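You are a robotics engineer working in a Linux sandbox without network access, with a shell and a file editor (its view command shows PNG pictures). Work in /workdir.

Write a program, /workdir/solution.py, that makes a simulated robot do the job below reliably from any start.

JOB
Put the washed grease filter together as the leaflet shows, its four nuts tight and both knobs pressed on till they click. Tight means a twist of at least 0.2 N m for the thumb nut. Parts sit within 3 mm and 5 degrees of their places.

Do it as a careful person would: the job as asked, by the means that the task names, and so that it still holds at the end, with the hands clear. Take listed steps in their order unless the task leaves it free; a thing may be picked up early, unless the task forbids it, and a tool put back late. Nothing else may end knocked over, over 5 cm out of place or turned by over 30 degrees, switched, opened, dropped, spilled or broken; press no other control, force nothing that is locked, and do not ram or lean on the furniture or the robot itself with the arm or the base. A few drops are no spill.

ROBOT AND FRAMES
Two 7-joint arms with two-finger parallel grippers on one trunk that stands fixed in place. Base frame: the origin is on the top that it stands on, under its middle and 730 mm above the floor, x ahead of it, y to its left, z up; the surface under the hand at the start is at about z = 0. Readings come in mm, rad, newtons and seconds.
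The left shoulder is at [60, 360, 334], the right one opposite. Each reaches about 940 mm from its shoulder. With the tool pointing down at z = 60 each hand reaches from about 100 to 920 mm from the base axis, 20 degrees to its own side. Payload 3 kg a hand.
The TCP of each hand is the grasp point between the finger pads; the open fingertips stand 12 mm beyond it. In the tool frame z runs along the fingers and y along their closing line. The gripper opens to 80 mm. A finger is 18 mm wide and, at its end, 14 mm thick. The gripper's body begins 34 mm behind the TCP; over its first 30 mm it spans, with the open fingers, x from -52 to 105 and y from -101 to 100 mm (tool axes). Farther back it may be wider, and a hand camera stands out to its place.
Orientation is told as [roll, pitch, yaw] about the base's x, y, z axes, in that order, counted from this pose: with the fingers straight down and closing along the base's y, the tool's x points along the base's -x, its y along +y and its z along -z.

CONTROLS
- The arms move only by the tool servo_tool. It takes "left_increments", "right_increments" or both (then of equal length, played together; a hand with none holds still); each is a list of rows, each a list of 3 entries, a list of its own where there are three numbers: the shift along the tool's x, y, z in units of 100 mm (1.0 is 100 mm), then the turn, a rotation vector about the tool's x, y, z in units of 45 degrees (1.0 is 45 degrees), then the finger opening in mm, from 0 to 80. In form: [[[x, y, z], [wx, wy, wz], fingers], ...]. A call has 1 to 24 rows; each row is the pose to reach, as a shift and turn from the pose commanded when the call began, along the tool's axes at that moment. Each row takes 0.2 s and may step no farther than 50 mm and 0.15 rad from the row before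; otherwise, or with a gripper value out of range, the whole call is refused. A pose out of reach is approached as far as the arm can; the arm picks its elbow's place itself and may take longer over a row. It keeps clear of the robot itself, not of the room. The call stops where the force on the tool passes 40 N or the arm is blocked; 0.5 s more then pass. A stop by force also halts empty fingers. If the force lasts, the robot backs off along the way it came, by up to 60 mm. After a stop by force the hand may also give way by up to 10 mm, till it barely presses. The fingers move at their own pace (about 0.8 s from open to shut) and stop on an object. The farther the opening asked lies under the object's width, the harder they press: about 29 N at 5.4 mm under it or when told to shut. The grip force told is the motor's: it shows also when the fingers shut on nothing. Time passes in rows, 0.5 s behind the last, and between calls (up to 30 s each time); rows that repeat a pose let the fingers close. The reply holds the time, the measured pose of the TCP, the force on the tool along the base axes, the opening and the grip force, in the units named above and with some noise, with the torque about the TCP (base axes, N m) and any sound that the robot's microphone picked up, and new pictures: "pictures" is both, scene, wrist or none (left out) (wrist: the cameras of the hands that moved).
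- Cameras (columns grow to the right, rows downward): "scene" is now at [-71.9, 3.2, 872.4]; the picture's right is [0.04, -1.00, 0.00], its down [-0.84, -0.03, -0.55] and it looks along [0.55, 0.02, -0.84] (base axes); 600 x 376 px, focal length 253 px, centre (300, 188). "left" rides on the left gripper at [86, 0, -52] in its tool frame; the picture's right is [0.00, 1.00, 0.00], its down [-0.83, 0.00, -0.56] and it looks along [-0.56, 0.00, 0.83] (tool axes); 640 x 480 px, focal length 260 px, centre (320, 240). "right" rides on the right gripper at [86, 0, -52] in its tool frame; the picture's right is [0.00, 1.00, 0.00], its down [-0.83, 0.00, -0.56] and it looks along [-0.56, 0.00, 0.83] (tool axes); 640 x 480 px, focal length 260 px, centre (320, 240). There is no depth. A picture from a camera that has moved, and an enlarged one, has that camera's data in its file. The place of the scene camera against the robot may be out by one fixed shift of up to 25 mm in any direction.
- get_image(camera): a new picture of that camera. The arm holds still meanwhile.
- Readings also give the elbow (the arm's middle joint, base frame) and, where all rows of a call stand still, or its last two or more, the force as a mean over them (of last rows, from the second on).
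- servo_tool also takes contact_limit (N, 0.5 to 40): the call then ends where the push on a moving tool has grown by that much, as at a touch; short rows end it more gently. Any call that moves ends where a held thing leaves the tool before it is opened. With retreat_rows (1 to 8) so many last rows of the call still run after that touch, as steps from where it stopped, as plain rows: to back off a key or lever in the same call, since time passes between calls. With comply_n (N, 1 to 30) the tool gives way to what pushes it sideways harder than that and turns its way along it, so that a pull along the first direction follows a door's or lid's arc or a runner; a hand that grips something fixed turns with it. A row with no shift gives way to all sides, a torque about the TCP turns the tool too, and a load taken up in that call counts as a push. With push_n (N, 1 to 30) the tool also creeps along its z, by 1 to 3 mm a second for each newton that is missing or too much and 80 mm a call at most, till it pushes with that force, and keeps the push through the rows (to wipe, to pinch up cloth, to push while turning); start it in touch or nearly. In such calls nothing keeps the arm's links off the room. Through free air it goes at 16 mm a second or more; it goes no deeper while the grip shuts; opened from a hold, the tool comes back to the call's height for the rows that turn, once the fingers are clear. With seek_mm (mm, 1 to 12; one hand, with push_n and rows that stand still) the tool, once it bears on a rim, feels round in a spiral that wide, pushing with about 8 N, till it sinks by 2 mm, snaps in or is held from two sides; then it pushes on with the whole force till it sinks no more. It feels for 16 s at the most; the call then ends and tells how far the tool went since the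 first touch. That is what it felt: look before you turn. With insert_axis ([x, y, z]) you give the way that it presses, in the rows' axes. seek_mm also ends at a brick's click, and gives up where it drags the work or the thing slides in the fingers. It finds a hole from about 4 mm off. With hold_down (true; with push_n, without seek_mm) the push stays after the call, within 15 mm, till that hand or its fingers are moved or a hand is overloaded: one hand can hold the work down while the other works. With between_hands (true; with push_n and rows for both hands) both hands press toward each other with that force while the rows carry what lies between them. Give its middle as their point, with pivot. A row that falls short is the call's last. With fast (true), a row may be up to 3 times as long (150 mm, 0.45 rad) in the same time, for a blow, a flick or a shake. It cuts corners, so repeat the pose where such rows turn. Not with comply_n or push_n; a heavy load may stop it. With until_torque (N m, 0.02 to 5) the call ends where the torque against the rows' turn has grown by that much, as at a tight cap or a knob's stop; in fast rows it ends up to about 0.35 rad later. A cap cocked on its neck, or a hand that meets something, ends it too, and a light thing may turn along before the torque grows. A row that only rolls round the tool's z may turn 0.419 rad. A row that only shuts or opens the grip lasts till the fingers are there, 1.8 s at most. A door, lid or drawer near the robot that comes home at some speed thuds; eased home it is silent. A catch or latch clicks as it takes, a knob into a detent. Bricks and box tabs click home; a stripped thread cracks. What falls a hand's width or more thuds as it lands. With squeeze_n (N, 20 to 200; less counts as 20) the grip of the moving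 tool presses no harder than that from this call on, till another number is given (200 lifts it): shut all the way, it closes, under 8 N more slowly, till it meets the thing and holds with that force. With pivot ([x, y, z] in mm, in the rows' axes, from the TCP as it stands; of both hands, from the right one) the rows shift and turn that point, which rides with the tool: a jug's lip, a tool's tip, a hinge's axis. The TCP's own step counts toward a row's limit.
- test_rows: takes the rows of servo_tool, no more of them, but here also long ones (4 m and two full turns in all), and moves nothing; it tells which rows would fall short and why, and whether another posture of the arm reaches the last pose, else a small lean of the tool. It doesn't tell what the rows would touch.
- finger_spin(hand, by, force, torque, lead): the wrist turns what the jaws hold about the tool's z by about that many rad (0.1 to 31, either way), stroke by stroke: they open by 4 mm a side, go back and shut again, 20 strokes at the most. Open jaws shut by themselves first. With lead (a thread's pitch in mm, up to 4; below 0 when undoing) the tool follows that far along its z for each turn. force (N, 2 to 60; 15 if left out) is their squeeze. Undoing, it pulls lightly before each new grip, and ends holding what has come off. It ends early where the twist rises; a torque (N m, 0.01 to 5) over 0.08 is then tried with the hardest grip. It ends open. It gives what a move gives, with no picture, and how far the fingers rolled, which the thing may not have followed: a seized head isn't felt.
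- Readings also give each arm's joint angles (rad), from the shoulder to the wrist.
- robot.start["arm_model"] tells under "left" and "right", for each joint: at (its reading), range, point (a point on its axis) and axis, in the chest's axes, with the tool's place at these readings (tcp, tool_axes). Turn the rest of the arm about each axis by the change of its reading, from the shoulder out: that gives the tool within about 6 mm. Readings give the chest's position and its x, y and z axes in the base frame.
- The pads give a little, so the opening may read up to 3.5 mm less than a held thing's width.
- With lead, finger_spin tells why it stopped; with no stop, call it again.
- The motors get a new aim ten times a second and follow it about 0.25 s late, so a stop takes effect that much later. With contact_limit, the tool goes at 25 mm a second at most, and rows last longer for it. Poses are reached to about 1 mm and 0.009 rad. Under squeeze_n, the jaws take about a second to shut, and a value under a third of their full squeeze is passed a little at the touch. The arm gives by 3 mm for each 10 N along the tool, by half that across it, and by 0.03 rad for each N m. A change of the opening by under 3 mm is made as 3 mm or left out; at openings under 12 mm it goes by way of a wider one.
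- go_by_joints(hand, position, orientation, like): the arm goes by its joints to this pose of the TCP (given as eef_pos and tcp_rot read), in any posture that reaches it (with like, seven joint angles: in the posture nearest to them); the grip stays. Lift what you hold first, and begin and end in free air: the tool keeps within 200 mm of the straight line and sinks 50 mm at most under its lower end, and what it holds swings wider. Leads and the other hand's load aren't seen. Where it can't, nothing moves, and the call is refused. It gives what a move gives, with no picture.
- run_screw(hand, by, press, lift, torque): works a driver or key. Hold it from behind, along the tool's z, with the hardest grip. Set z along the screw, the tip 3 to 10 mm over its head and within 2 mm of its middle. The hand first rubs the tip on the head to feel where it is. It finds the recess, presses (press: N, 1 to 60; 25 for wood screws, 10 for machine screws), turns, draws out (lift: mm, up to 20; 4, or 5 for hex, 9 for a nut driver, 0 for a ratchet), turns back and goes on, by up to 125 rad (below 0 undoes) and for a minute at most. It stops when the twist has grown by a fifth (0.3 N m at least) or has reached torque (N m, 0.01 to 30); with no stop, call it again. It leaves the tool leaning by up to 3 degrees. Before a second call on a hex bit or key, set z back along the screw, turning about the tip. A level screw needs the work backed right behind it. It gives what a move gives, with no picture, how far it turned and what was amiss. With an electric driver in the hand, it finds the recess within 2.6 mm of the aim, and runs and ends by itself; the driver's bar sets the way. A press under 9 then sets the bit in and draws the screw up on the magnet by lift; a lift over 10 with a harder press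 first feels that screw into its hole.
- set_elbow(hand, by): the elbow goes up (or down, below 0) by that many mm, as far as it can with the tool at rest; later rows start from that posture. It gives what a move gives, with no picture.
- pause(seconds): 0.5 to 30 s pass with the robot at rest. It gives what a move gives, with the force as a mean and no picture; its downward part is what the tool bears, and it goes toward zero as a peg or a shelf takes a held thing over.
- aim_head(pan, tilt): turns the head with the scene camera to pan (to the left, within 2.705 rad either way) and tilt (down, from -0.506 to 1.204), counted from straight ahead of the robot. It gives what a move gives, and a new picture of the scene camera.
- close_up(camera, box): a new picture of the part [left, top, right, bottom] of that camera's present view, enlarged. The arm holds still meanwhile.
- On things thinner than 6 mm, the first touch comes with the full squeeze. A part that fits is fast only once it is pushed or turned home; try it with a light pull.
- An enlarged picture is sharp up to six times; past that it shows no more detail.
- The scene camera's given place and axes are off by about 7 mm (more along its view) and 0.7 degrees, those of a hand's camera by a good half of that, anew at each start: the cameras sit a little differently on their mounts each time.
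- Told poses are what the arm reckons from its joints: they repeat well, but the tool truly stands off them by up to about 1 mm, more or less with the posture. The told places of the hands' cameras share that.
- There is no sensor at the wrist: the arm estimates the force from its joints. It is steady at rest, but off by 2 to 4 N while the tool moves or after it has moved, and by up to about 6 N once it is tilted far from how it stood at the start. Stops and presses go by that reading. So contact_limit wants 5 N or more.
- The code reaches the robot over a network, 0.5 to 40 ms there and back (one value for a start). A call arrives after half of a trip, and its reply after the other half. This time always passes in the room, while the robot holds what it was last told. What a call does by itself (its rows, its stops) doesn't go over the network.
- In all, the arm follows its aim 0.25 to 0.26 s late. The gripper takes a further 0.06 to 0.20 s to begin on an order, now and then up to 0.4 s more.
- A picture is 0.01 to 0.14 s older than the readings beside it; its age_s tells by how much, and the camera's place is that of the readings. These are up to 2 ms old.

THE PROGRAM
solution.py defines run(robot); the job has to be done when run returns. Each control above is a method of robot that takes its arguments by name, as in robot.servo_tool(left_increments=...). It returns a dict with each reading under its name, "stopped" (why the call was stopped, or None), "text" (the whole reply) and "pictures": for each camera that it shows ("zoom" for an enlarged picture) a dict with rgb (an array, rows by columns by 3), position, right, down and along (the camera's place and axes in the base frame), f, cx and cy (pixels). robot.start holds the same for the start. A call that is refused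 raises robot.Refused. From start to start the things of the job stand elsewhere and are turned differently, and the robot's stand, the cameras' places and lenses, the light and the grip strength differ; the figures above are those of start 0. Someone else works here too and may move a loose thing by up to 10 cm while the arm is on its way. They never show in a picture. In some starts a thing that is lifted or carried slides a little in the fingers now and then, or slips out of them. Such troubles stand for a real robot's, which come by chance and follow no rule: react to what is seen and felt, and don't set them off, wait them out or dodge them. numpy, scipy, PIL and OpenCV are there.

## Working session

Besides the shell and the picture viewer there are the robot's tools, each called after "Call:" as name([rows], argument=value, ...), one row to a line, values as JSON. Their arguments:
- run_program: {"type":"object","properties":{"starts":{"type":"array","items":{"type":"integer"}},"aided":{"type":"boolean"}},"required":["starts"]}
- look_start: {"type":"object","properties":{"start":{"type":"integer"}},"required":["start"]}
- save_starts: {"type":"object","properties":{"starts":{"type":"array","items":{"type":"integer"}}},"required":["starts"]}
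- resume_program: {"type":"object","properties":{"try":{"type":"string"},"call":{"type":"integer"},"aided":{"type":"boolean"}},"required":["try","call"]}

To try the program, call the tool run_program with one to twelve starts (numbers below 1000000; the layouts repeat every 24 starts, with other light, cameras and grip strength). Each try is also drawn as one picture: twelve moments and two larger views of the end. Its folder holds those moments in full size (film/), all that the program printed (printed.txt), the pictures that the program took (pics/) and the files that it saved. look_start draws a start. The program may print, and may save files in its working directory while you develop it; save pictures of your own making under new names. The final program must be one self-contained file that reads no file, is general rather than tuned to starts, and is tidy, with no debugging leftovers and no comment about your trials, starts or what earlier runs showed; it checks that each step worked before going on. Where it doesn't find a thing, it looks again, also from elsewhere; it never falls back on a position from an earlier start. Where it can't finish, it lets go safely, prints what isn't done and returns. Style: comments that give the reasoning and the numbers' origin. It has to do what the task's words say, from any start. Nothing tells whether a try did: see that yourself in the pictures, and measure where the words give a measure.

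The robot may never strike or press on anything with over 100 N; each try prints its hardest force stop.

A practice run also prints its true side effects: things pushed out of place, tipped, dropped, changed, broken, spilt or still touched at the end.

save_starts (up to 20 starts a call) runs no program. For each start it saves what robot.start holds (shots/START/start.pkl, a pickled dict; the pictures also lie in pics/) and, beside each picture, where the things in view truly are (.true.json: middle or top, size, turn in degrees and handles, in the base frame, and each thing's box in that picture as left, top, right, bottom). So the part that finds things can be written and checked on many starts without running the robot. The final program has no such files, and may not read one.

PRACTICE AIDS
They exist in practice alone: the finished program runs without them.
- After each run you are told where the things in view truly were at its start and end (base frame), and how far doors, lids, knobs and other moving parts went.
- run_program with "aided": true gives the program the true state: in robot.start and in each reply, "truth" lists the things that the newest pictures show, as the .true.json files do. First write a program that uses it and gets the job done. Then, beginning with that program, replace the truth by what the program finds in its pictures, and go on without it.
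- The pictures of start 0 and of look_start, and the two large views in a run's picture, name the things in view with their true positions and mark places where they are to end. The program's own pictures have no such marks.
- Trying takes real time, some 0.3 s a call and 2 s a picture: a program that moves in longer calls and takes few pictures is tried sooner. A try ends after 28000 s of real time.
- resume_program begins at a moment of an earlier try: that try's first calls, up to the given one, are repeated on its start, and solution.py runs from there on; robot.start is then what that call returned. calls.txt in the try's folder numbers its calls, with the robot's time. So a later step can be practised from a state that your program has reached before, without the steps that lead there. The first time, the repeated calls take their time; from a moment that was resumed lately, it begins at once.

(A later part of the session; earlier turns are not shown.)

```bash
cd /workdir; cat src/50_arm.py src/60_plan.py
```

```text
# ----------------------------------------------------------------------------------- arms

DOWN = pose(np.diag([-1.0, 1.0, -1.0]))        # the tool at roll = pitch = yaw = 0
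TURN_STEP = np.radians(0.5)
HAND_FOCAL, HAND_PICTURE = 260.5, np.array([640.0, 480.0])


def tool_at(place, yaw=0.0, pitch=0.0):
    return shift(*place) @ turn(yaw * Z) @ turn(pitch * Y) @ DOWN


class Arm:
    """One arm with its gripper and camera. Both arms share `latest`, the newest reply."""

    def __init__(self, robot, side, latest):
        self.robot, self.side, self.latest = robot, side, latest
        self.sign = 1 if side == "left" else -1
        self.shoulder = np.array([60.0, 360.0 * self.sign, 334.0])
        self.aim, self.opening = self.tool, 80.0
        self.mount, self.calibrated = np.eye(4), False     # the camera's true pose in its told one
        self.load = self.grasp = self.held = None          # a part, its grip, its pose in the tool's

    def read(self, name):
        return self.latest[f"{self.side}_{name}"]

    @property
    def tool(self):
        axes = Rotation.from_euler("xyz", self.read("tcp_rot")).as_matrix()
        return pose(axes, self.read("eef_pos")) @ DOWN

    @property
    def gap(self):
        return self.read("finger_gap")

    @property
    def holds(self):
        """Whether the fingers stand as far apart as the grip on their load would have them."""
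        return bool(self.load) and (max(0.7, self.grasp.width - 3.5) < self.gap
                                    < self.grasp.width + self.grasp.spread + 2)

    def bodies(self, tool):
        """Hand and load with their poses, for a pose of the tool."""
        load = [(self.load.shape, tool @ self.held)] if self.load else []
        return [(make_hand(self.opening or self.grasp.width), tool)] + load

    def call(self, control, **arguments):
        reply = getattr(self.robot, control)(**arguments)
        self.latest.update(reply)
        if reply["stopped"] and "40 N" in reply["stopped"] or reply.get("heard"): log("!!", reply["stopped"], reply.get("heard"))
        return reply

    def lean_and_twist(self, tool):
        """A tool's orientation as a lean from straight down (a rotation vector) after a twist
        about the vertical. The twist counts from the middle of the last joint's range, which
        is 45 degrees off the line from the shoulder, and so runs from -2.86 to 2.86."""
        lean = swing(-Z, tool[:3, 2])
        yaw = heading((inverse(lean) @ tool @ DOWN)[:3, 0])
        return turn_of(lean), wrap(yaw - self.mid_yaw(tool[:3, 3]))

    def mid_yaw(self, place):
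        return heading(place - self.shoulder) - self.sign * np.pi / 4

    def path(self, start, end, step=40.0, turn_step=0.12):
        """Poses on a straight line that turn the way round which the wrist allows."""
        (lean, twist), (last_lean, last_twist) = map(self.lean_and_twist, (start, end))
        spin = last_twist - twist + wrap(self.mid_yaw(end[:3, 3]) - self.mid_yaw(start[:3, 3]))
        count = int(max(length(end[:3, 3] - start[:3, 3]) / step,
                        (abs(spin) + length(last_lean - lean)) / turn_step)) + 1
        yaw = twist + self.mid_yaw(start[:3, 3])
        return [shift(*(start[:3, 3] + part * (end[:3, 3] - start[:3, 3])))
                @ turn(lean + part * (last_lean - lean)) @ tool_at((0, 0, 0), yaw + part * spin)
                for part in np.arange(1, count + 1) / count]

    def rows(self, poses):
        steps = [inverse(self.aim) @ target for target in poses]
        return {f"{self.side}_increments": [
            [(step[:3, 3] / 100).tolist(), (turn_of(step) / (np.pi / 4)).tolist(), self.opening]
            for step in steps]}

    def wrist(self, tool):
        """Where the wrist joint is: 207 mm behind the TCP and 88 mm toward the shoulder."""
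        behind, along = apply(tool, -207 * Z), tool[:3, 2]
        inward = self.shoulder - behind
        return behind + 88 * unit(inward - (inward @ along) * along)

    def elbow(self, wrist):
        """Where the elbow is when it is up. Upper arm and forearm are 327 and 393 mm long."""
        span, along = length(wrist - self.shoulder), unit(wrist - self.shoulder)
        out = (span ** 2 + 327 ** 2 - 393 ** 2) / (2 * span)
        return (self.shoulder + out * along
                + np.sqrt(max(327 ** 2 - out ** 2, 0)) * unit(Z - along[2] * along))

    def strain(self, tool):
        """Below 1 where the arm should reach a pose. Its joints let the wrist be 213 to 719 mm
        from the shoulder; a little of that, and of the twist, is kept in reserve. A wrist that
        is nearly straight counts as strained too, since it may flip over there."""
        wrist = self.wrist(tool)
        span, across = length(wrist - self.shoulder), unit(np.cross(Z, wrist - self.shoulder))
        # The forearm's own axis is 0.21 rad off the line from elbow to wrist.
        bend = np.arcsin(np.cross(unit(wrist - self.elbow(wrist)), tool[:3, 2]) @ across) - 0.21
        return max(span / 705, 228 / span, abs(self.lean_and_twist(tool)[1]) / 2.7,
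                   min(0.97, 0.88 - 0.3 * bend))

    def eased(self, tool):
        """The pose, farther out if need be: close to its shoulder the arm is in its own way."""
        outward = unit((tool[:3, 3] - self.shoulder) * (1, 1, 0))
        while length(self.wrist(tool) - self.shoulder) < 240:
            tool = shift(*10 * outward) @ tool
        return tool

    def spine(self, tool):
        """Points along upper arm and forearm."""
        wrist = self.wrist(tool)
        elbow = self.elbow(wrist)
        return np.r_[np.linspace(self.shoulder, elbow, 10), np.linspace(elbow, wrist, 12)]

    def reaches(self, *targets):
        """Ask the robot whether it could go through these poses in turn."""
        poses = [self.aim]
        for target in targets:
            poses += self.path(poses[-1], target, 400.0, 1.2)
        try:
            return "every row is in reach" in self.robot.test_rows(**self.rows(poses[1:]))["text"]
        except self.robot.Refused:
            return False

    def follow(self, poses, **options):
        """Play some poses. Rows count from the pose last commanded, so that is kept track of;
        after a stop or a push only the measured pose tells where it is."""
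        reply = self.call("servo_tool", **self.rows(poses), **options)
        self.aim = poses[-1]
        if reply["stopped"] or self.error(self.aim) > 2.5:
            self.aim = self.tool
        return reply

    def move(self, target, step=40.0, **options):
        """Go straight to a pose. The reply's "stopped" tells of anything in the way."""
        for _ in range(6):
            poses = self.path(self.aim, target, step)
            reply = self.follow(poses[:22], **options)
            if reply["stopped"] or len(poses) <= 22:
                break
        return reply

    def move_by(self, vector, step=40.0, **options):
        return self.move(shift(*vector) @ self.aim, step, **options)

    def roll(self, place, twist, sink, **options):
        """Turn the upright tool about a place to a twist, sinking by so many mm on the way.
        A row that only rolls may turn 0.419 rad; the first one rights the tool."""
        twist_now = self.lean_and_twist(self.aim)[1]
        parts = np.linspace(0, 1, int(abs(twist - twist_now) / 0.38) + 2)
        return self.follow([tool_at(place - sink * part * Z, self.mid_yaw(place) + twist_now
                                    + part * (twist - twist_now)) for part in parts], **options)

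    def settle(self, target):
        """Come as close to a pose as the motors can. They take their aim in whole steps of
        1 mm and half a degree along and about the base's axes, so only such steps are asked."""
        for _ in range(3):
            tool = self.tool
            steps = np.round(0.9 * np.r_[target[:3, 3] - tool[:3, 3],
                                         turn_of(target @ inverse(tool)) / TURN_STEP])
            if not steps.any():
                break
            self.move(shift(*steps[:3])
                      @ turned_about(self.aim, self.aim[:3, 3], turn(steps[3:] * TURN_STEP)))

    @property
    def twisted(self):
        """Whether the elbow has drifted round or the wrist has flipped over. Either may happen
        where two joints' axes pass through one line. The elbow would in the end come down on
        the leaflet, and the wrist soon meets its stop."""
        angles = self.read("joint angles")
        return abs(angles[2]) > 0.7 or abs(angles[4]) > 2.0

    def lift_elbow(self):
        """Each sideways move swings the elbow a little, and so lower. Bring it back up."""
        sag = self.elbow(self.wrist(self.tool))[2] - self.read("elbow")[2]
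        if sag > 10:
            q = self.read("joint angles")
            r = self.call("set_elbow", hand=self.side, by=float(sag))
            log("elbow", self.side, sag, np.round(q[:3], 1), np.round(self.read("joint angles")[:3], 1), self.elbow(self.wrist(self.tool))[2] - self.read("elbow")[2], show(inverse(self.aim) @ self.tool), r["stopped"])

    def untwist(self, place):
        """Go by the joints into the plain posture, with the tool straight ahead of the shoulder."""
        try:
            self.call("go_by_joints", hand=self.side, position=place.tolist(),
                      orientation=[0, 0, 0], like=[0, 0, 0, 2.0, 0, 1.1, 0])
        except self.robot.Refused:
            print(f"The {self.side} arm stays in its awkward posture.")
        self.aim = self.tool
        log("untwisted", np.round(self.read("joint angles"), 1).tolist(), show(self.tool @ DOWN))

    def error(self, target, lever=100.0):
        """How far the tool is from a pose, with its turn counted at a lever's end."""
        off = inverse(self.tool) @ target
        return max(length(off[:3, 3]), lever * length(turn_of(off)))

    def grip(self, opening, **options):
        self.opening = float(opening)
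        return self.follow([self.aim] * 2, **options)

    def snap(self, box):
        return self.robot.close_up(camera=self.side, box=[float(edge) for edge in box]
                                   )["pictures"]["zoom"]

    def view(self, picture):
        return View(picture, self.mount, [(make_hand(self.gap, False), self.tool)])

    def look(self, points, margin=12.0):
        """A view enlarged so that it just holds these points and a margin in mm."""
        local = apply(inverse(self.tool @ HAND_CAMERA @ self.mount), points)
        depth = np.maximum(local[:, 2:], 30)
        low, high = (np.clip(pick((local[:, :2] + side * margin) / depth, axis=0) * HAND_FOCAL
                             + HAND_PICTURE / 2, 0, HAND_PICTURE)
                     for side, pick in ((-1, np.min), (1, np.max)))
        half = HAND_PICTURE / 2 * max(((high - low) / HAND_PICTURE).max(), 1 / 6)
        middle = np.clip((low + high) / 2, half, HAND_PICTURE - half)
        return self.view(self.snap([*(middle - half), *(middle + half)]))

    def look_all(self):
        return self.view(self.snap([0, 0, *HAND_PICTURE]))

    def look_wide(self):
        """The whole picture at twice its size, joined from four close-ups. Each has an
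        exposure of its own, which is evened out along the seams."""
        pictures = [self.snap([x, y, x + 320, y + 240]) for y in (0, 240) for x in (0, 320)]
        a, b, c, d = (np.asarray(picture["rgb"], np.float32) for picture in pictures)

        def evened(tile, own_edge, other_edge):
            return tile * np.median((other_edge.mean(axis=2) + 1) / (own_edge.mean(axis=2) + 1))

        b, c = evened(b, b[:, :2], a[:, -2:]), evened(c, c[:2], a[-2:])
        d = evened(d, d[:2], b[-2:])
        return self.view(dict(pictures[0], rgb=np.vstack([np.hstack([a, b]), np.hstack([c, d])])))


# ------------------------------------------------------- what lies where, and how to take it

class Miss(Exception):
    """A step didn't work. The job looks again and tries anew."""


class Lost(Exception):
    """A part can't be found anywhere, so the job can't go on."""


class Seat:
    """A place that a part has to end in, in the frame's axes."""

    def __init__(self, shape, x, y, z, first_touch):
        self.shape, self.filled = shape, False
        self.place = shift(x, y, z) @ turn(np.pi / 2 * Z * (shape in (SHORT, LONG)))
        self.lead_in = first_touch - z         # how far over its seat the part meets the frame


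def make_seats():
    """In the leaflet's order. Outer baffles come first, while the fingers have room there."""
    seats = [Seat(SHORT, PITCH * k, 0, LOWER_LEDGE, UPPER_LEDGE + 9) for k in (-2, 2, -1, 1, 0)]
    seats += [Seat(LONG, PITCH * k, 0, UPPER_LEDGE, RIM) for k in (-1.5, 1.5, -0.5, 0.5)]
    seats += [Seat(BAR, 0, y, RIM, STUD_TOP) for y in (STUD_Y, -STUD_Y)]
    seats += [Seat(NUT, x, y, BAR_TOP, STUD_TOP) for y in (STUD_Y, -STUD_Y)
              for x in (STUD_X, -STUD_X)]
    return seats + [Seat(KNOB, 0, y, BAR_TOP, RIM + PIN_TOP) for y in (STUD_Y, -STUD_Y)]


class Bench:
    """What is known of the things on the table."""

    def __init__(self):
        self.frame = self.mat = self.leaflet = None
        self.seats, self.loose = make_seats(), []

    def seated(self, frame):
        return [(seat.shape, frame @ seat.place) for seat in self.seats if seat.filled]

    def wanted(self, shape):
        return sum(seat.shape is shape and not seat.filled for seat in self.seats)

    def over_frame(self, point):
        return (np.abs(apply(inverse(self.frame), point)[:2]) < FRAME_BLOCK.boxes[0, 1, :2] + 5).all()

    def things(self, but=None):
        return ([(FRAME, self.frame), (LEAFLET, self.leaflet)] + self.seated(self.frame)
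                + [(part.shape, part.place) for part in self.loose if part is not but])

    def over_ground(self, shape, place):
        points = apply(place, shape.points)
        return float((points[:, 2] - ground_at(self.mat, points, 3.0)).min())

    def room(self, shape, place, but=None):
        """The free room round a body, up to 100 mm. The leaflet is known least well, so the
        gap to it counts half."""
        room = 100.0
        for other, other_place in self.things(but):
            if other is LEAFLET or length(other_place[:2, 3] - place[:2, 3]) < 250 + other.points.max():
                room = min(room, separation(shape, place, other, other_place) / (1 + (other is LEAFLET)))
        return room


class Grip:
    """A way to hold a part: the tool's pose in the part's axes, the width between the pads,
    and the play left on each side of it as the fingers come down. A part that is taken askew
    spreads the pads more, unless they square it up."""

    def __init__(self, tool, width, play, cost):
        self.tool, self.width, self.cost = tool, width, cost + 0.7 * (7 - play)
        self.opening, self.release = width + 2 * play, width + 6
        self.squared, self.spread = inverse(tool), 0.0


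def steel_grips(shape):
    """Across the width, or on one wall of a short baffle, since the outer slots leave no room
    for a finger. The fingertips, 12 mm beyond the TCP, come as deep as they can: to some 3 mm
    over the mat or the channel's floor. Off the middle the part's weight may turn it in the pads."""
    holds = {SHORT: [(0, 15, BAFFLE_WIDTH, 0)] + [(y, 17, SHEET, 3) for y in (-17, 17)],
             LONG: [(0, 15, BAFFLE_WIDTH, 0)], BAR: [(0, 14.5, BAR_WIDTH, 0)]}[shape]
    return [Grip(tool_at((x, y, z + higher), yaw, pitch), width, play,
                 cost + abs(x) * shape.size[0] / 1e3 + 2 * higher + 20 * abs(pitch))
            for y, z, width, cost in holds for x in (0, -16, 16, -32, 32, -48, 48)
            for higher in (0, 2, 4) for play in (7, 4.5, 3) for yaw in (0, np.pi)
            for pitch in (0, -0.25, 0.25) if z + higher < shape.size[2] + 8.5]


def tumbled_grips(part):
    """Grips on a baffle or bar that lies on its back or side, or leans on something. The hand
    may stand 0.3 rad rolled against it, since the pads then still meet the same two faces.
    A little off its middle leaves room for the other hand."""
    shape, grips = part.shape, []
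    for quarter in range(4):
        face = shift(*shape.middle) @ turn(quarter * np.pi / 2 * X)
        width, depth = np.roll(shape.size[1:], quarter)
        if (part.place @ face)[2, 2] < 0.55:
            continue
        for x, higher, play, yaw, pitch, roll in itertools.product(
                (0, -16, 16, -32, 32, -48, 48), (0, 3), (7, 3.5), (0, np.pi), (0, -0.25, 0.25),
                (0, -0.3, 0.3)):
            square = face @ tool_at((x, 0, 14.5 + higher - depth / 2), yaw, pitch)
            grip = Grip(turned_about(square, shape.middle, turn(roll * X)), width, play,
                        4 + abs(abs(x) - 16) / 8 + 2 * higher + 20 * abs(pitch) + 20 * abs(roll))
            grip.squared, grip.spread = inverse(square), depth * abs(roll)
            grip.opening += grip.spread
            grips.append(grip)
    return grips


def round_grips(shape):
    """Across the head and along the axis, as a nut or knob is put on."""
    return [Grip(tool_at(shape.middle + 4 * Z, yaw), shape.size[0], play, 0)
            for yaw in np.arange(24) * np.pi / 12 for play in (7, 4)]


def leaning_grips(part, bench):
    """Grips across the head of a nut or knob, with the tool leaning. It leans as far toward
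    the part's top as the ground allows; leaning back the other way then turns the part by some
    80 degrees, from its head to its side or from its side to its foot."""
    axis, width = part.place[:3, 2], part.shape.size[0]
    yaws = (np.arange(16) * np.pi / 8 if abs(axis[2]) > 0.9
            else heading(axis) + np.array([0, np.pi]))
    grips = []
    for yaw in yaws:
        for pitch in np.radians(np.arange(-35, 51, 5)):
            tool = tool_at(part.middle, yaw, pitch) @ shift(z=-3)
            tool = shift(z=max(0, 2 - bench.over_ground(make_hand(width + 14), tool))) @ tool
            x, _, z = apply(inverse(tool), part.middle)
            if abs(x) < 8.5 and z < 11:                     # still between the pads
                cost = 20 * angle_between(-tool[:3, 2], axis) + np.hypot(x, z) / 2
                grips += [Grip(inverse(part.place) @ tool, width, play, cost) for play in (7, 4)]
    return grips


def crowding(bench, arm, opening, tool, but=None):
    """What it costs to stand at a pose, for want of room or reach; inf where it can't be."""
    hand, strain = make_hand(opening), arm.strain(tool)
    if strain > 1:
        return np.inf
    links = LEAFLET.distance(apply(inverse(bench.leaflet), arm.spine(tool))) - 70
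    room = min(3 * bench.over_ground(hand, tool), links / 10)
    if room < 1:
        return np.inf
    room = min(room, bench.room(hand, tool, but))
    if room < 1:
        return np.inf
    strain = max(strain, arm.strain(shift(z=60) @ tool))       # it has to rise from there
    return 1.5 * max(0, 6 - room) + 30 * max(0, strain - 0.85) + 3 * strain


def best_seating(bench, arm, seat, grip):
    """The cost of the best way to stand at a seat with this grip, and the part's pose in the
    frame's axes. A round part may go on at any turn, the others either way round."""
    count = 12 if seat.shape in ROUND else 2
    ways = [seat.place @ turn(2 * np.pi * k / count * Z) for k in range(count)]
    return min(((crowding(bench, arm, grip.release, bench.frame @ way @ grip.tool), way)
                for way in ways), key=lambda option: option[0])


def in_reach(options):
    """The first of some options (arm, tool, ...) that the robot says it reaches, or None.
    Where a lean has been refused twice, the rest with that lean aren't asked about."""
    refused = []
    for option in options:
        arm, tool = option[:2]
        if len(refused) == 40:
            break
        if sum(other is arm and length(axis - tool[:3, 2]) < 0.05 for other, axis in refused) < 2:
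            if arm.reaches(arm.eased(shift(z=90) @ tool), tool):
                return option
            refused.append((arm, tool[:3, 2]))
    return None


def ranked_grips(bench, arms, part, grips, seat):
    """Arm, tool pose and grip for all ways to take a part (and to bring it to a seat, if one
    is given), the cheapest first. Dear ones are only worked out if they are asked for."""
    queue = []
    for arm in arms:
        # A round part turns freely at its seat, so all its grips fare alike there.
        alike = seat and part.shape in ROUND and best_seating(bench, arm, seat, grips[0])[0]
        for grip in grips:
            tool = part.place @ grip.tool
            # Little turning from where the hand is saves time and keeps plans steady.
            cost = (grip.cost + 0.6 * length(turn_of(inverse(arm.aim) @ tool))
                    + 2 * (length(arm.aim[:2, 3] - tool[:2, 3]) > 80))
            queue.append((cost + alike if alike else cost, len(queue), False, alike, arm, tool, grip))
    heapq.heapify(queue)
    while queue and queue[0][0] < np.inf:
        cost, number, checked, alike, arm, tool, grip = heapq.heappop(queue)
        if checked:
            yield arm, tool, grip
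            continue
        cost += crowding(bench, arm, grip.opening, tool, part)
        if seat and not alike and cost < np.inf:
            cost += best_seating(bench, arm, seat, grip)[0]
        heapq.heappush(queue, (cost, number, True, alike, arm, tool, grip))


def plan_pick(bench, arms, part, seat):
    """An arm and a grip for a part, and whether they take it straight to its seat. If nothing
    does, because it lies the wrong way up, too tightly or too far off, it is laid down first."""
    grips = round_grips(part.shape) if part.shape in ROUND else steel_grips(part.shape)
    direct = part.place[2, 2] > 0.9 and in_reach(ranked_grips(bench, arms, part, grips, seat))
    if not direct:
        grips = leaning_grips(part, bench) if part.shape in ROUND else grips + tumbled_grips(part)
    option = direct or in_reach(ranked_grips(bench, arms, part, grips, None))
    if not option:
        raise Miss(f"no way to take a {part.shape.name}")
    return option[0], option[2], bool(direct)


def plan_handover(bench, giver, taker):
    """The giver's pose and the taker's grip that turn a baffle or bar the right way up. The
    hands lean toward each other, with the part lengthwise between them, over the mat beside
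    the frame. Their fingers, 21 mm wide, take it 36 mm apart."""
    shape, x = giver.load.shape, inverse(giver.held)[0, 3]
    place = min(apply(bench.mat, [(0, y, 190) for y in (-250, 250)]), key=lambda place: abs(place[1]))
    half_turn = angle_between(giver.held[:3, 2], -Z) / 2
    for more, yaw, takers_yaw in itertools.product((0, -0.4, 0.4), (0, np.pi), (0, np.pi)):
        offer = shift(*place) @ turn(-giver.sign * (half_turn + more) * X) @ tool_at((0, 0, 0), yaw)
        grip = Grip(tool_at((x - np.copysign(36, x), 0, 14.5), takers_yaw), shape.size[1], 7, 0)
        tool = offer @ giver.held @ grip.tool
        if tool[1, 2] * giver.sign > 0.3 and giver.reaches(offer) and taker.reaches(tool @ shift(z=-60), tool):
            return offer, grip
    raise Miss(f"no way to turn a {shape.name} over")


def plan_aside(bench, arm):
    """A tool pose that sets the load down on free mat, where both arms can take it, and as
    nearly upright, or level, as the ground lets the hand lean. The place that it came from is no good."""
    shape, held, opening, leans = arm.load.shape, arm.held, arm.grasp.opening, []
    for pitch in np.radians(np.arange(-35, 51, 5)):
        tool = tool_at((0, 0, 0), 0, pitch)
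        part_low = apply(tool @ held, shape.points)[:, 2].min()
        low = min(part_low, apply(tool, make_hand(opening).points)[:, 2].min() - 1.5)
        tilt = angle_between((tool @ held)[:3, 2], Z) if shape in ROUND else abs((tool @ held)[2, 0])
        leans.append((tilt + 0.04 * (part_low - low), tilt, shift(z=MAT_TOP - low) @ tool))
    leans.sort(key=lambda lean: lean[0])

    def merit(spot):
        free = min(other.distance(apply(inverse(place), [spot + 25 * Z]))
                   for other, place in bench.things() + [(FRAME_BLOCK, bench.frame)])
        return (min(free, 90) - 0.2 * np.hypot(spot[0] - 470, spot[1])
                - 30 * (length((spot - arm.load.middle)[:2]) < 30))

    spots = sorted((apply(bench.mat, (x, y, 0)) * (1, 1, 0) for x in range(-140, 141, 35)
                    for y in range(-420, 421, 35)), key=merit, reverse=True)

    def options():
        for _, tilt, leaning in leans[:4]:
            for spot in spots[:30]:
                tools = [shift(*spot) @ turn(k * np.pi / 6 * Z) @ leaning for k in range(12)]
                for tool, opposite in sorted(zip(tools, tools[6:] + tools[:6]),
                                             key=lambda pair: arm.strain(pair[0])):
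                    # A part that comes to lie on its side is taken next from the other side.
                    if (crowding(bench, arm, opening, tool) < 7
                            and ground_at(bench.mat, apply(tool @ held, shape.points), -10).all()
                            and bench.room(shape, tool @ held) > 25
                            and bench.over_ground(shape, tool @ held) < 8
                            and (tilt < 0.4 or crowding(bench, arm, opening, opposite) < 7)):
                        yield arm, tool

    option = in_reach(options())
    if not option:
        raise Miss(f"no room to lay a {shape.name} down")
    return option[1]
```

```bash
cd /workdir; sed -n 1,330p src/70_job.py
```

```text
# ------------------------------------------------------------------- moving about and looking

CLEAR_HEIGHT = MAT_TOP + BAR_TOP + 24 + 8      # 8 mm over the knobs of the finished filter
TOUCH = 7.0                                    # N; the force reading wanders by up to 4
BRUSH = 12.0                                   # N; more than a part meets that only rubs


def corners(shape, place):
    low, high = shape.points.min(axis=0), shape.points.max(axis=0)
    return apply(place, [(x, y, z) for x in (low[0], high[0]) for y in (low[1], high[1])
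                         for z in (low[2], high[2])])


def unhindered(reply):
    if reply["stopped"]:
        raise Miss(reply["stopped"])


class Worker:
    """Both arms at the bench: gets them about, and keeps what is known up to date."""

    def __init__(self, robot):
        latest = dict(robot.start)
        self.right, self.left = self.arms = [Arm(robot, side, latest) for side in ("right", "left")]
        self.bench = Bench()
        self.refuted = []          # things that looked like parts from afar, but not close up
        self.missing = None        # the shape of a part that has gone astray, and its last pose

    def other(self, arm):
        return self.left if arm is self.right else self.right

    def raised(self, arm, tool):
        """The pose, higher if need be, so that hand and load pass over everything."""
        lowest = min(apply(place, shape.points)[:, 2].min() for shape, place in arm.bodies(tool))
        return shift(z=max(0, CLEAR_HEIGHT - lowest)) @ tool

    def rise(self, arm):
        """Up over everything. Where that leads outward, the first 25 mm still go straight."""
        top = self.raised(arm, arm.aim)
        if arm.eased(top) is not top and top[2, 3] > arm.aim[2, 3] + 25:
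            unhindered(arm.move_by(25 * Z))
        if not np.allclose(arm.eased(top), arm.aim, atol=0.01):
            unhindered(arm.move(arm.eased(top)))
            arm.lift_elbow()

    def route(self, arm, start, end):
        """Stations from one pose to another: straight, or round the leaflet."""
        leaflet = self.bench.leaflet
        if leaflet is None:
            return [end]

        def berth(stations):
            return min(separation(shape, place, LEAFLET, leaflet)
                       for a, b in zip([start] + stations, stations)
                       for tool in arm.path(a, b) for shape, place in arm.bodies(tool))

        routes = [[end]] + [[shift(max(0, leaflet[0, 3] + ahead - tool[0, 3])) @ tool
                             for tool in (start, end)] + [end] for ahead in (100, 160, 220)]
        return max(routes, key=lambda stations: min(berth(stations), 20))

    def cross(self, arm, target):
        """Up, across and down to a pose in free air. Tells whether the arm got there."""
        self.rise(arm)
        for station in self.route(arm, arm.aim, arm.eased(self.raised(arm, target))) + [target]:
            if not np.allclose(station, arm.aim, atol=0.01):
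                unhindered(arm.move(station))
                arm.lift_elbow()
        return arm.error(target) < 8

    def untwist(self, arm):
        """By its joints the tool may sink 50 mm and stray, so it first rises over the height
        of the leaflet. A flipped wrist only gets there with the fingers pointing outward."""
        place, yaw = arm.shoulder + (560, 0, 10), heading(-arm.tool[:3, 0])
        ways = [tool_at(place)] + [shift(*place) @ turn(-lean * Y) @ tool_at((0, 0, 0), yaw)
                                   for lean in (0, 0.3, 0.6, 0.9)]
        self.cross(arm, next(filter(arm.reaches, ways), ways[-1]))
        if arm.tool[2, 3] > 2 * CLEAR_HEIGHT:
            arm.untwist(place)

    def go(self, arm, target):
        """Go to a pose in free air, in a better posture if need be."""
        if arm.twisted and not arm.load and length(target[:3, 3] - arm.aim[:3, 3]) > 100:
            self.untwist(arm)
        if not self.cross(arm, target):
            self.untwist(arm)
            if not self.cross(arm, target):
                raise Miss("a pose was out of reach")

    def travel(self, arm, target):
        """Go to a pose, or near it, after the other arm has made way."""
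        other = self.other(arm)
        if length(other.aim[:3, 3] - target[:3, 3]) < 400 or other.aim[1, 3] * other.sign < 200:
            self.park(other)
        self.go(arm, arm.eased(target))

    def park(self, arm):
        self.go(arm, tool_at((560, 620 * arm.sign, 300)))

    def overview(self, arm, x, y, z):
        """A wide view from a station. Pitched by 0.3 rad, the camera looks nearly straight
        down, and the open fingers stay at the picture's edge."""
        arm.opening = 80.0
        self.travel(arm, tool_at((x, y, z), 0, 0.3))
        view = arm.look_wide()
        if not arm.calibrated:
            mount = find_mount(View(view.picture), arm.gap)
            if mount is not None:
                arm.mount, arm.calibrated, view.mount = mount, True, mount
        return view

    def survey(self):
        """Find frame, mat, leaflet and parts. As a rule one view from each side shows all."""
        views = []
        for arm, x, y in ((self.right, 500, -330), (self.left, 500, 230), (self.right, 450, -50),
                          (self.left, 600, 50), (self.right, 400, -250), (self.left, 400, 300)):
            views.append(self.overview(arm, x, y, 410))
            if len(views) > 1 and self.note_furnishings(views):
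                break
        else:
            raise Miss("frame, mat or leaflet wasn't found")
        self.bench.loose = [part for part in self.bench.loose if part.fallen and part.misses < 3]
        for view in views:
            self.note_parts(view)

    def note_furnishings(self, views):
        bench = self.bench
        frames = list(filter(None, (find_frame(view, bench) for view in views)))
        if not frames:
            return False
        bench.frame = self.fit_frame(views, max(frames, key=lambda fit: fit.score).place).place
        if bench.mat is None:
            mat = find_mat(views, bench.frame)
            bench.mat = mat and mat.place
        if bench.mat is not None:
            nearest = sorted(views, key=lambda view: abs(view.eye[1] - bench.frame[1, 3]))
            leaflet = find_leaflet(nearest, bench.mat)
            bench.leaflet = leaflet.place if leaflet else bench.leaflet
        return bench.leaflet is not None

    def fit_frame(self, views, guess, others=()):
        """The frame stands level on the mat; only the arm's own errors make it seem not to."""
        level = shift(*guess[:2, 3], MAT_TOP) @ turn(heading(guess[:3, 0]) * Z)
        return Fit(FRAME, level, views, (3, 2, 1.2, 0.8, 0.6), (4, 4, 1, 0.004, 0.004, 0.02),
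                   self.bench.seated(level) + list(others))

    def note_parts(self, view):
        bench = self.bench
        screens = [(FRAME_BLOCK, bench.frame), (LEAFLET, bench.leaflet)] + bench.seated(bench.frame)
        for found in find_parts(view, bench.mat, screens):
            rivals = [part for part in bench.loose if overlap(found, part)]
            found.merit /= 1 + sum(part.shape is found.shape and overlap(found, part)
                                   for part in self.refuted)
            if all(found.merit > part.merit for part in rivals):
                bench.loose = [part for part in bench.loose if part not in rivals] + [found]
        # More of a kind than there are seats for can't be: the least sure ones are mistakes.
        bench.loose.sort(key=lambda part: -part.merit)
        bench.loose = [part for i, part in enumerate(bench.loose)
                       if sum(better.shape is part.shape for better in bench.loose[:i])
                       < bench.wanted(part.shape)]
        log("parts", " ".join("%s%.1f(%d %d)" % (p.shape.name[0], p.merit, *p.middle[:2]) for p in bench.loose))

    def search(self, shape, last):
        """Look from three sides for a part that has fallen or been moved. Tells if it's found."""
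        point = apply(last, shape.middle)
        x, y = np.clip(point[0], 450, 660), point[1]
        arm, views = self.left if y > 0 else self.right, []
        arm.opening = 80.0
        for dx, dy in ((-30, 70), (70, 0), (-30, -70)):
            self.travel(arm, tool_at((x + dx, y + dy, 260), 0, 0.3))
            views.append(arm.look(np.array([[*point[:2], RIM]]), 120 + shape.size[0] / 2))
        fit = find_fallen(views, shape, last, self.bench.things() + [(MAT, self.bench.mat)])
        dump("search", views=views, shape=shape, point=last, things=self.bench.things() + [(MAT, self.bench.mat)])
        for view in views: keep(view, [(shape, fit.place)] if fit else [])
        if fit:
            self.bench.loose = [part for part in self.bench.loose
                                if part.merit > 0.45 or not overlap(fit, part)]
            self.bench.loose.append(Part(shape, fit.place, 1.0, fallen=True))
        return bool(fit)

    def find(self, seat):
        """The part to take for a seat: first one that may lie in the way, else the nearest.
        If none is surely known, look from more stations."""
        bench = self.bench
        goal = (bench.frame @ seat.place)[:3, 3]
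        # Over the mat: both halves, the middle, the far edge, both ends, the near edge.
        stations = [apply(bench.mat, (x, y, 0)) for x, y in (
            (0, -300), (0, 300), (60, 0), (130, -250), (130, 250), (0, -520), (0, 520),
            (-130, -300), (-130, 300))]
        nooks = ([bench.mat @ shift(y=y) for y in (-480, 480, -240, 240)]
                 + [bench.frame @ shift(x) for x in (-80, 80)])
        while True:
            best = max((part for part in bench.loose if part.shape is seat.shape), default=None,
                       key=lambda part: min(part.merit, 0.5) + 0.5 * part.fallen
                       - length(part.middle - goal) / 5e3 - 0.1 * part.misses)
            if best and (best.merit > 0.35 or not nooks):
                return best
            if stations:
                x, y, _ = stations.pop(0)
                self.note_parts(self.overview(self.left if y > 0 else self.right, x, y, 320))
            elif nooks:
                self.search(seat.shape, nooks.pop())
            else:
                raise Lost(f"no {seat.shape.name} can be found")

    def inspect(self, arm, part, roughly):
        """Fit a loose part anew in a close view. If it isn't there, it is struck off."""
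        bench, shape = self.bench, part.shape
        view = arm.look(corners(shape, part.place), 25 if roughly else 12)
        guesses = [part.place]
        if roughly and not part.fallen:
            guesses = [shift(x, y) @ way for way in ways_to_lie(shape, part.place, bench.mat)
                       for x in (-6, 0, 6) for y in (-6, 0, 6)]
        fit = best_fit(shape, guesses, [view], (3, 2, 1.5) if roughly else (1.5,), (1.2, 0.8, 0.6),
                       others=bench.things(part), **resting(shape, part.place))
        log("inspect", shape.name, round(fit.support, 2), show(fit.place), "was", show(part.place))
        keep(view, [(shape, fit.place)])
        if fit.support < (0.35 if part.fallen else 0.5):
            bench.loose.remove(part)
            self.refuted.append(part)
            self.missing = shape, part.place
            raise Miss(f"a {shape.name} doesn't lie as it was thought to")
        part.place, part.merit = fit.place, max(part.merit, fit.support)
        if shape is BAR:
            part.place = along_bar(fit.place, [view], bench.things(part))
        if shape in ROUND and abs(fit.place[2, 2]) > 0.99:      # the fit's tilt is just noise
            part.place = turned_about(fit.place, fit.middle,
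                                      swing(fit.place[:3, 2], np.sign(fit.place[2, 2]) * Z))

    def inspect_load(self, arm, view=None):
        """Fit the held part anew. The pads leave it free to slide and turn in their plane."""
        shape, tool = arm.load.shape, arm.tool
        if not arm.holds:
            raise Miss(f"the {shape.name} has left the fingers")
        if shape in ROUND or view is None:
            view = arm.look(corners(shape, tool @ arm.held), 8)
        options = dict(slack=(6, 1, 1.5, 0.02, 0.1, 0.02), axes=tool[:3, :3])
        fit = best_fit(shape, [tool @ shift(x, 0, z) @ arm.held for x in (0, -4, 4) for z in (0, 4)],
                       [view], (2.5, 1.5), (1, 0.7, 0.5), **options)
        if fit.support < 0.55:
            slid = [tool @ shift(x, 0, z) @ turn(pitch * Y) @ arm.held for x in range(-15, 16, 5)
                    for z in (-4, 0, 4, 8) for pitch in (0, -0.15, 0.15, -0.4, 0.4)]
            fit = best_fit(shape, [fit.place] + slid, [view], (3, 2, 1.5), (1, 0.7, 0.5), **options)
        if shape is BAR:
            fit.place = along_bar(fit.place, [arm.look(apply(fit.place, [PIN_TOP * Z, 9 * Z]), 14)])
        log("load", round(fit.support, 2), show(inverse(tool) @ fit.place @ inverse(arm.held)), "in hand", show(inverse(tool) @ fit.place @ DOWN)[:16], "gap", arm.gap)
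        keep(view, [(shape, fit.place)])
        if fit.support < 0.3:
            raise Miss(f"the {shape.name} doesn't show in the fingers")
        arm.held = inverse(tool) @ fit.place

    def inspect_frame(self, arm):
        """Fit the frame, and the load if there is one, in the same view."""
        view = arm.look_all()
        if arm.load:
            self.inspect_load(arm, view)
        fit = self.fit_frame([view], self.bench.frame, arm.bodies(arm.tool)[1:])
        log("frame", round(fit.support, 2), len(fit.points), show(inverse(self.bench.frame) @ fit.place), "q3", arm.read("joint angles")[2], "sag", round(arm.elbow(arm.wrist(arm.tool))[2] - arm.read("elbow")[2]))
        keep(view, [(FRAME, fit.place)])
        if fit.support < 0.35:
            raise Miss("the frame isn't where it was")
        self.bench.frame = fit.place
        return view


# ------------------------------------------------------------------------------------ job

THREAD_PITCH = 1.0
TWIST = 0.3                        # N m: the 0.2 asked for, and what the reading may be off
FIRM = 30.0                        # N: what the stiffest push fits take


class Job(Worker):
    def work(self):
        for seat in self.bench.seats:
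            rounds = 0
            while not seat.filled:
                rounds += 1
                if rounds > 12:    # a nut on its head takes three; the rest is for mishaps
                    raise Lost(f"a {seat.shape.name} doesn't get to its place")
                try:
                    if self.bench.leaflet is None:
                        self.survey()
                    self.fill(seat)
                except Miss as miss:
                    print(f"Trying again: {miss}.")
                    self.recover(seat)

    def fill(self, seat):
        part = self.find(seat)
        arm, direct = self.pick(part, seat)
        if not direct:
            if part.shape not in ROUND and arm.held[2, 2] > -0.7:
                arm = self.hand_over(arm)
            self.lay_aside(arm)
            self.park(arm)         # or the robot would say that the other arm can't get there
            return
        way = best_seating(self.bench, arm, seat, arm.grasp)[1]
        {SHORT: self.lay_baffle, LONG: self.lay_baffle, BAR: self.put_over, NUT: self.screw_nut,
         KNOB: self.press_knob}[seat.shape](arm, seat, way)
        self.confirm(arm, seat, way)

    def recover(self, seat):
        """Empty the hands. Look for what has gone astray, or else at everything afresh. A part
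        that is still unaccounted for may lie in the frame, in the way of the next."""
        bench = self.bench
        try:
            for arm in self.arms:
                self.free_hand(arm)
            missing, self.missing = self.missing, None
            if not (missing and self.search(*missing)):
                self.survey()
                if sum(part.shape is seat.shape for part in bench.loose) < bench.wanted(seat.shape):
                    self.search(seat.shape, bench.frame @ seat.place)
        except Miss as miss:
            print(f"While starting over: {miss}.")

    def free_hand(self, arm):
        arm.aim = arm.tool
        try:
            if arm.holds:
                self.lay_aside(arm, measure=False)
        finally:
            if arm.holds:          # no better place was found, so set it down where it is
                self.lower(arm, -arm.tool[2, 3] * Z)
            if arm.load:
                self.let_go(arm)

    def lower(self, arm, vector):
        """Move gently, till a touch at the latest. Tells how much of the way was left."""
        goal = arm.tool[:3, 3] + vector
```

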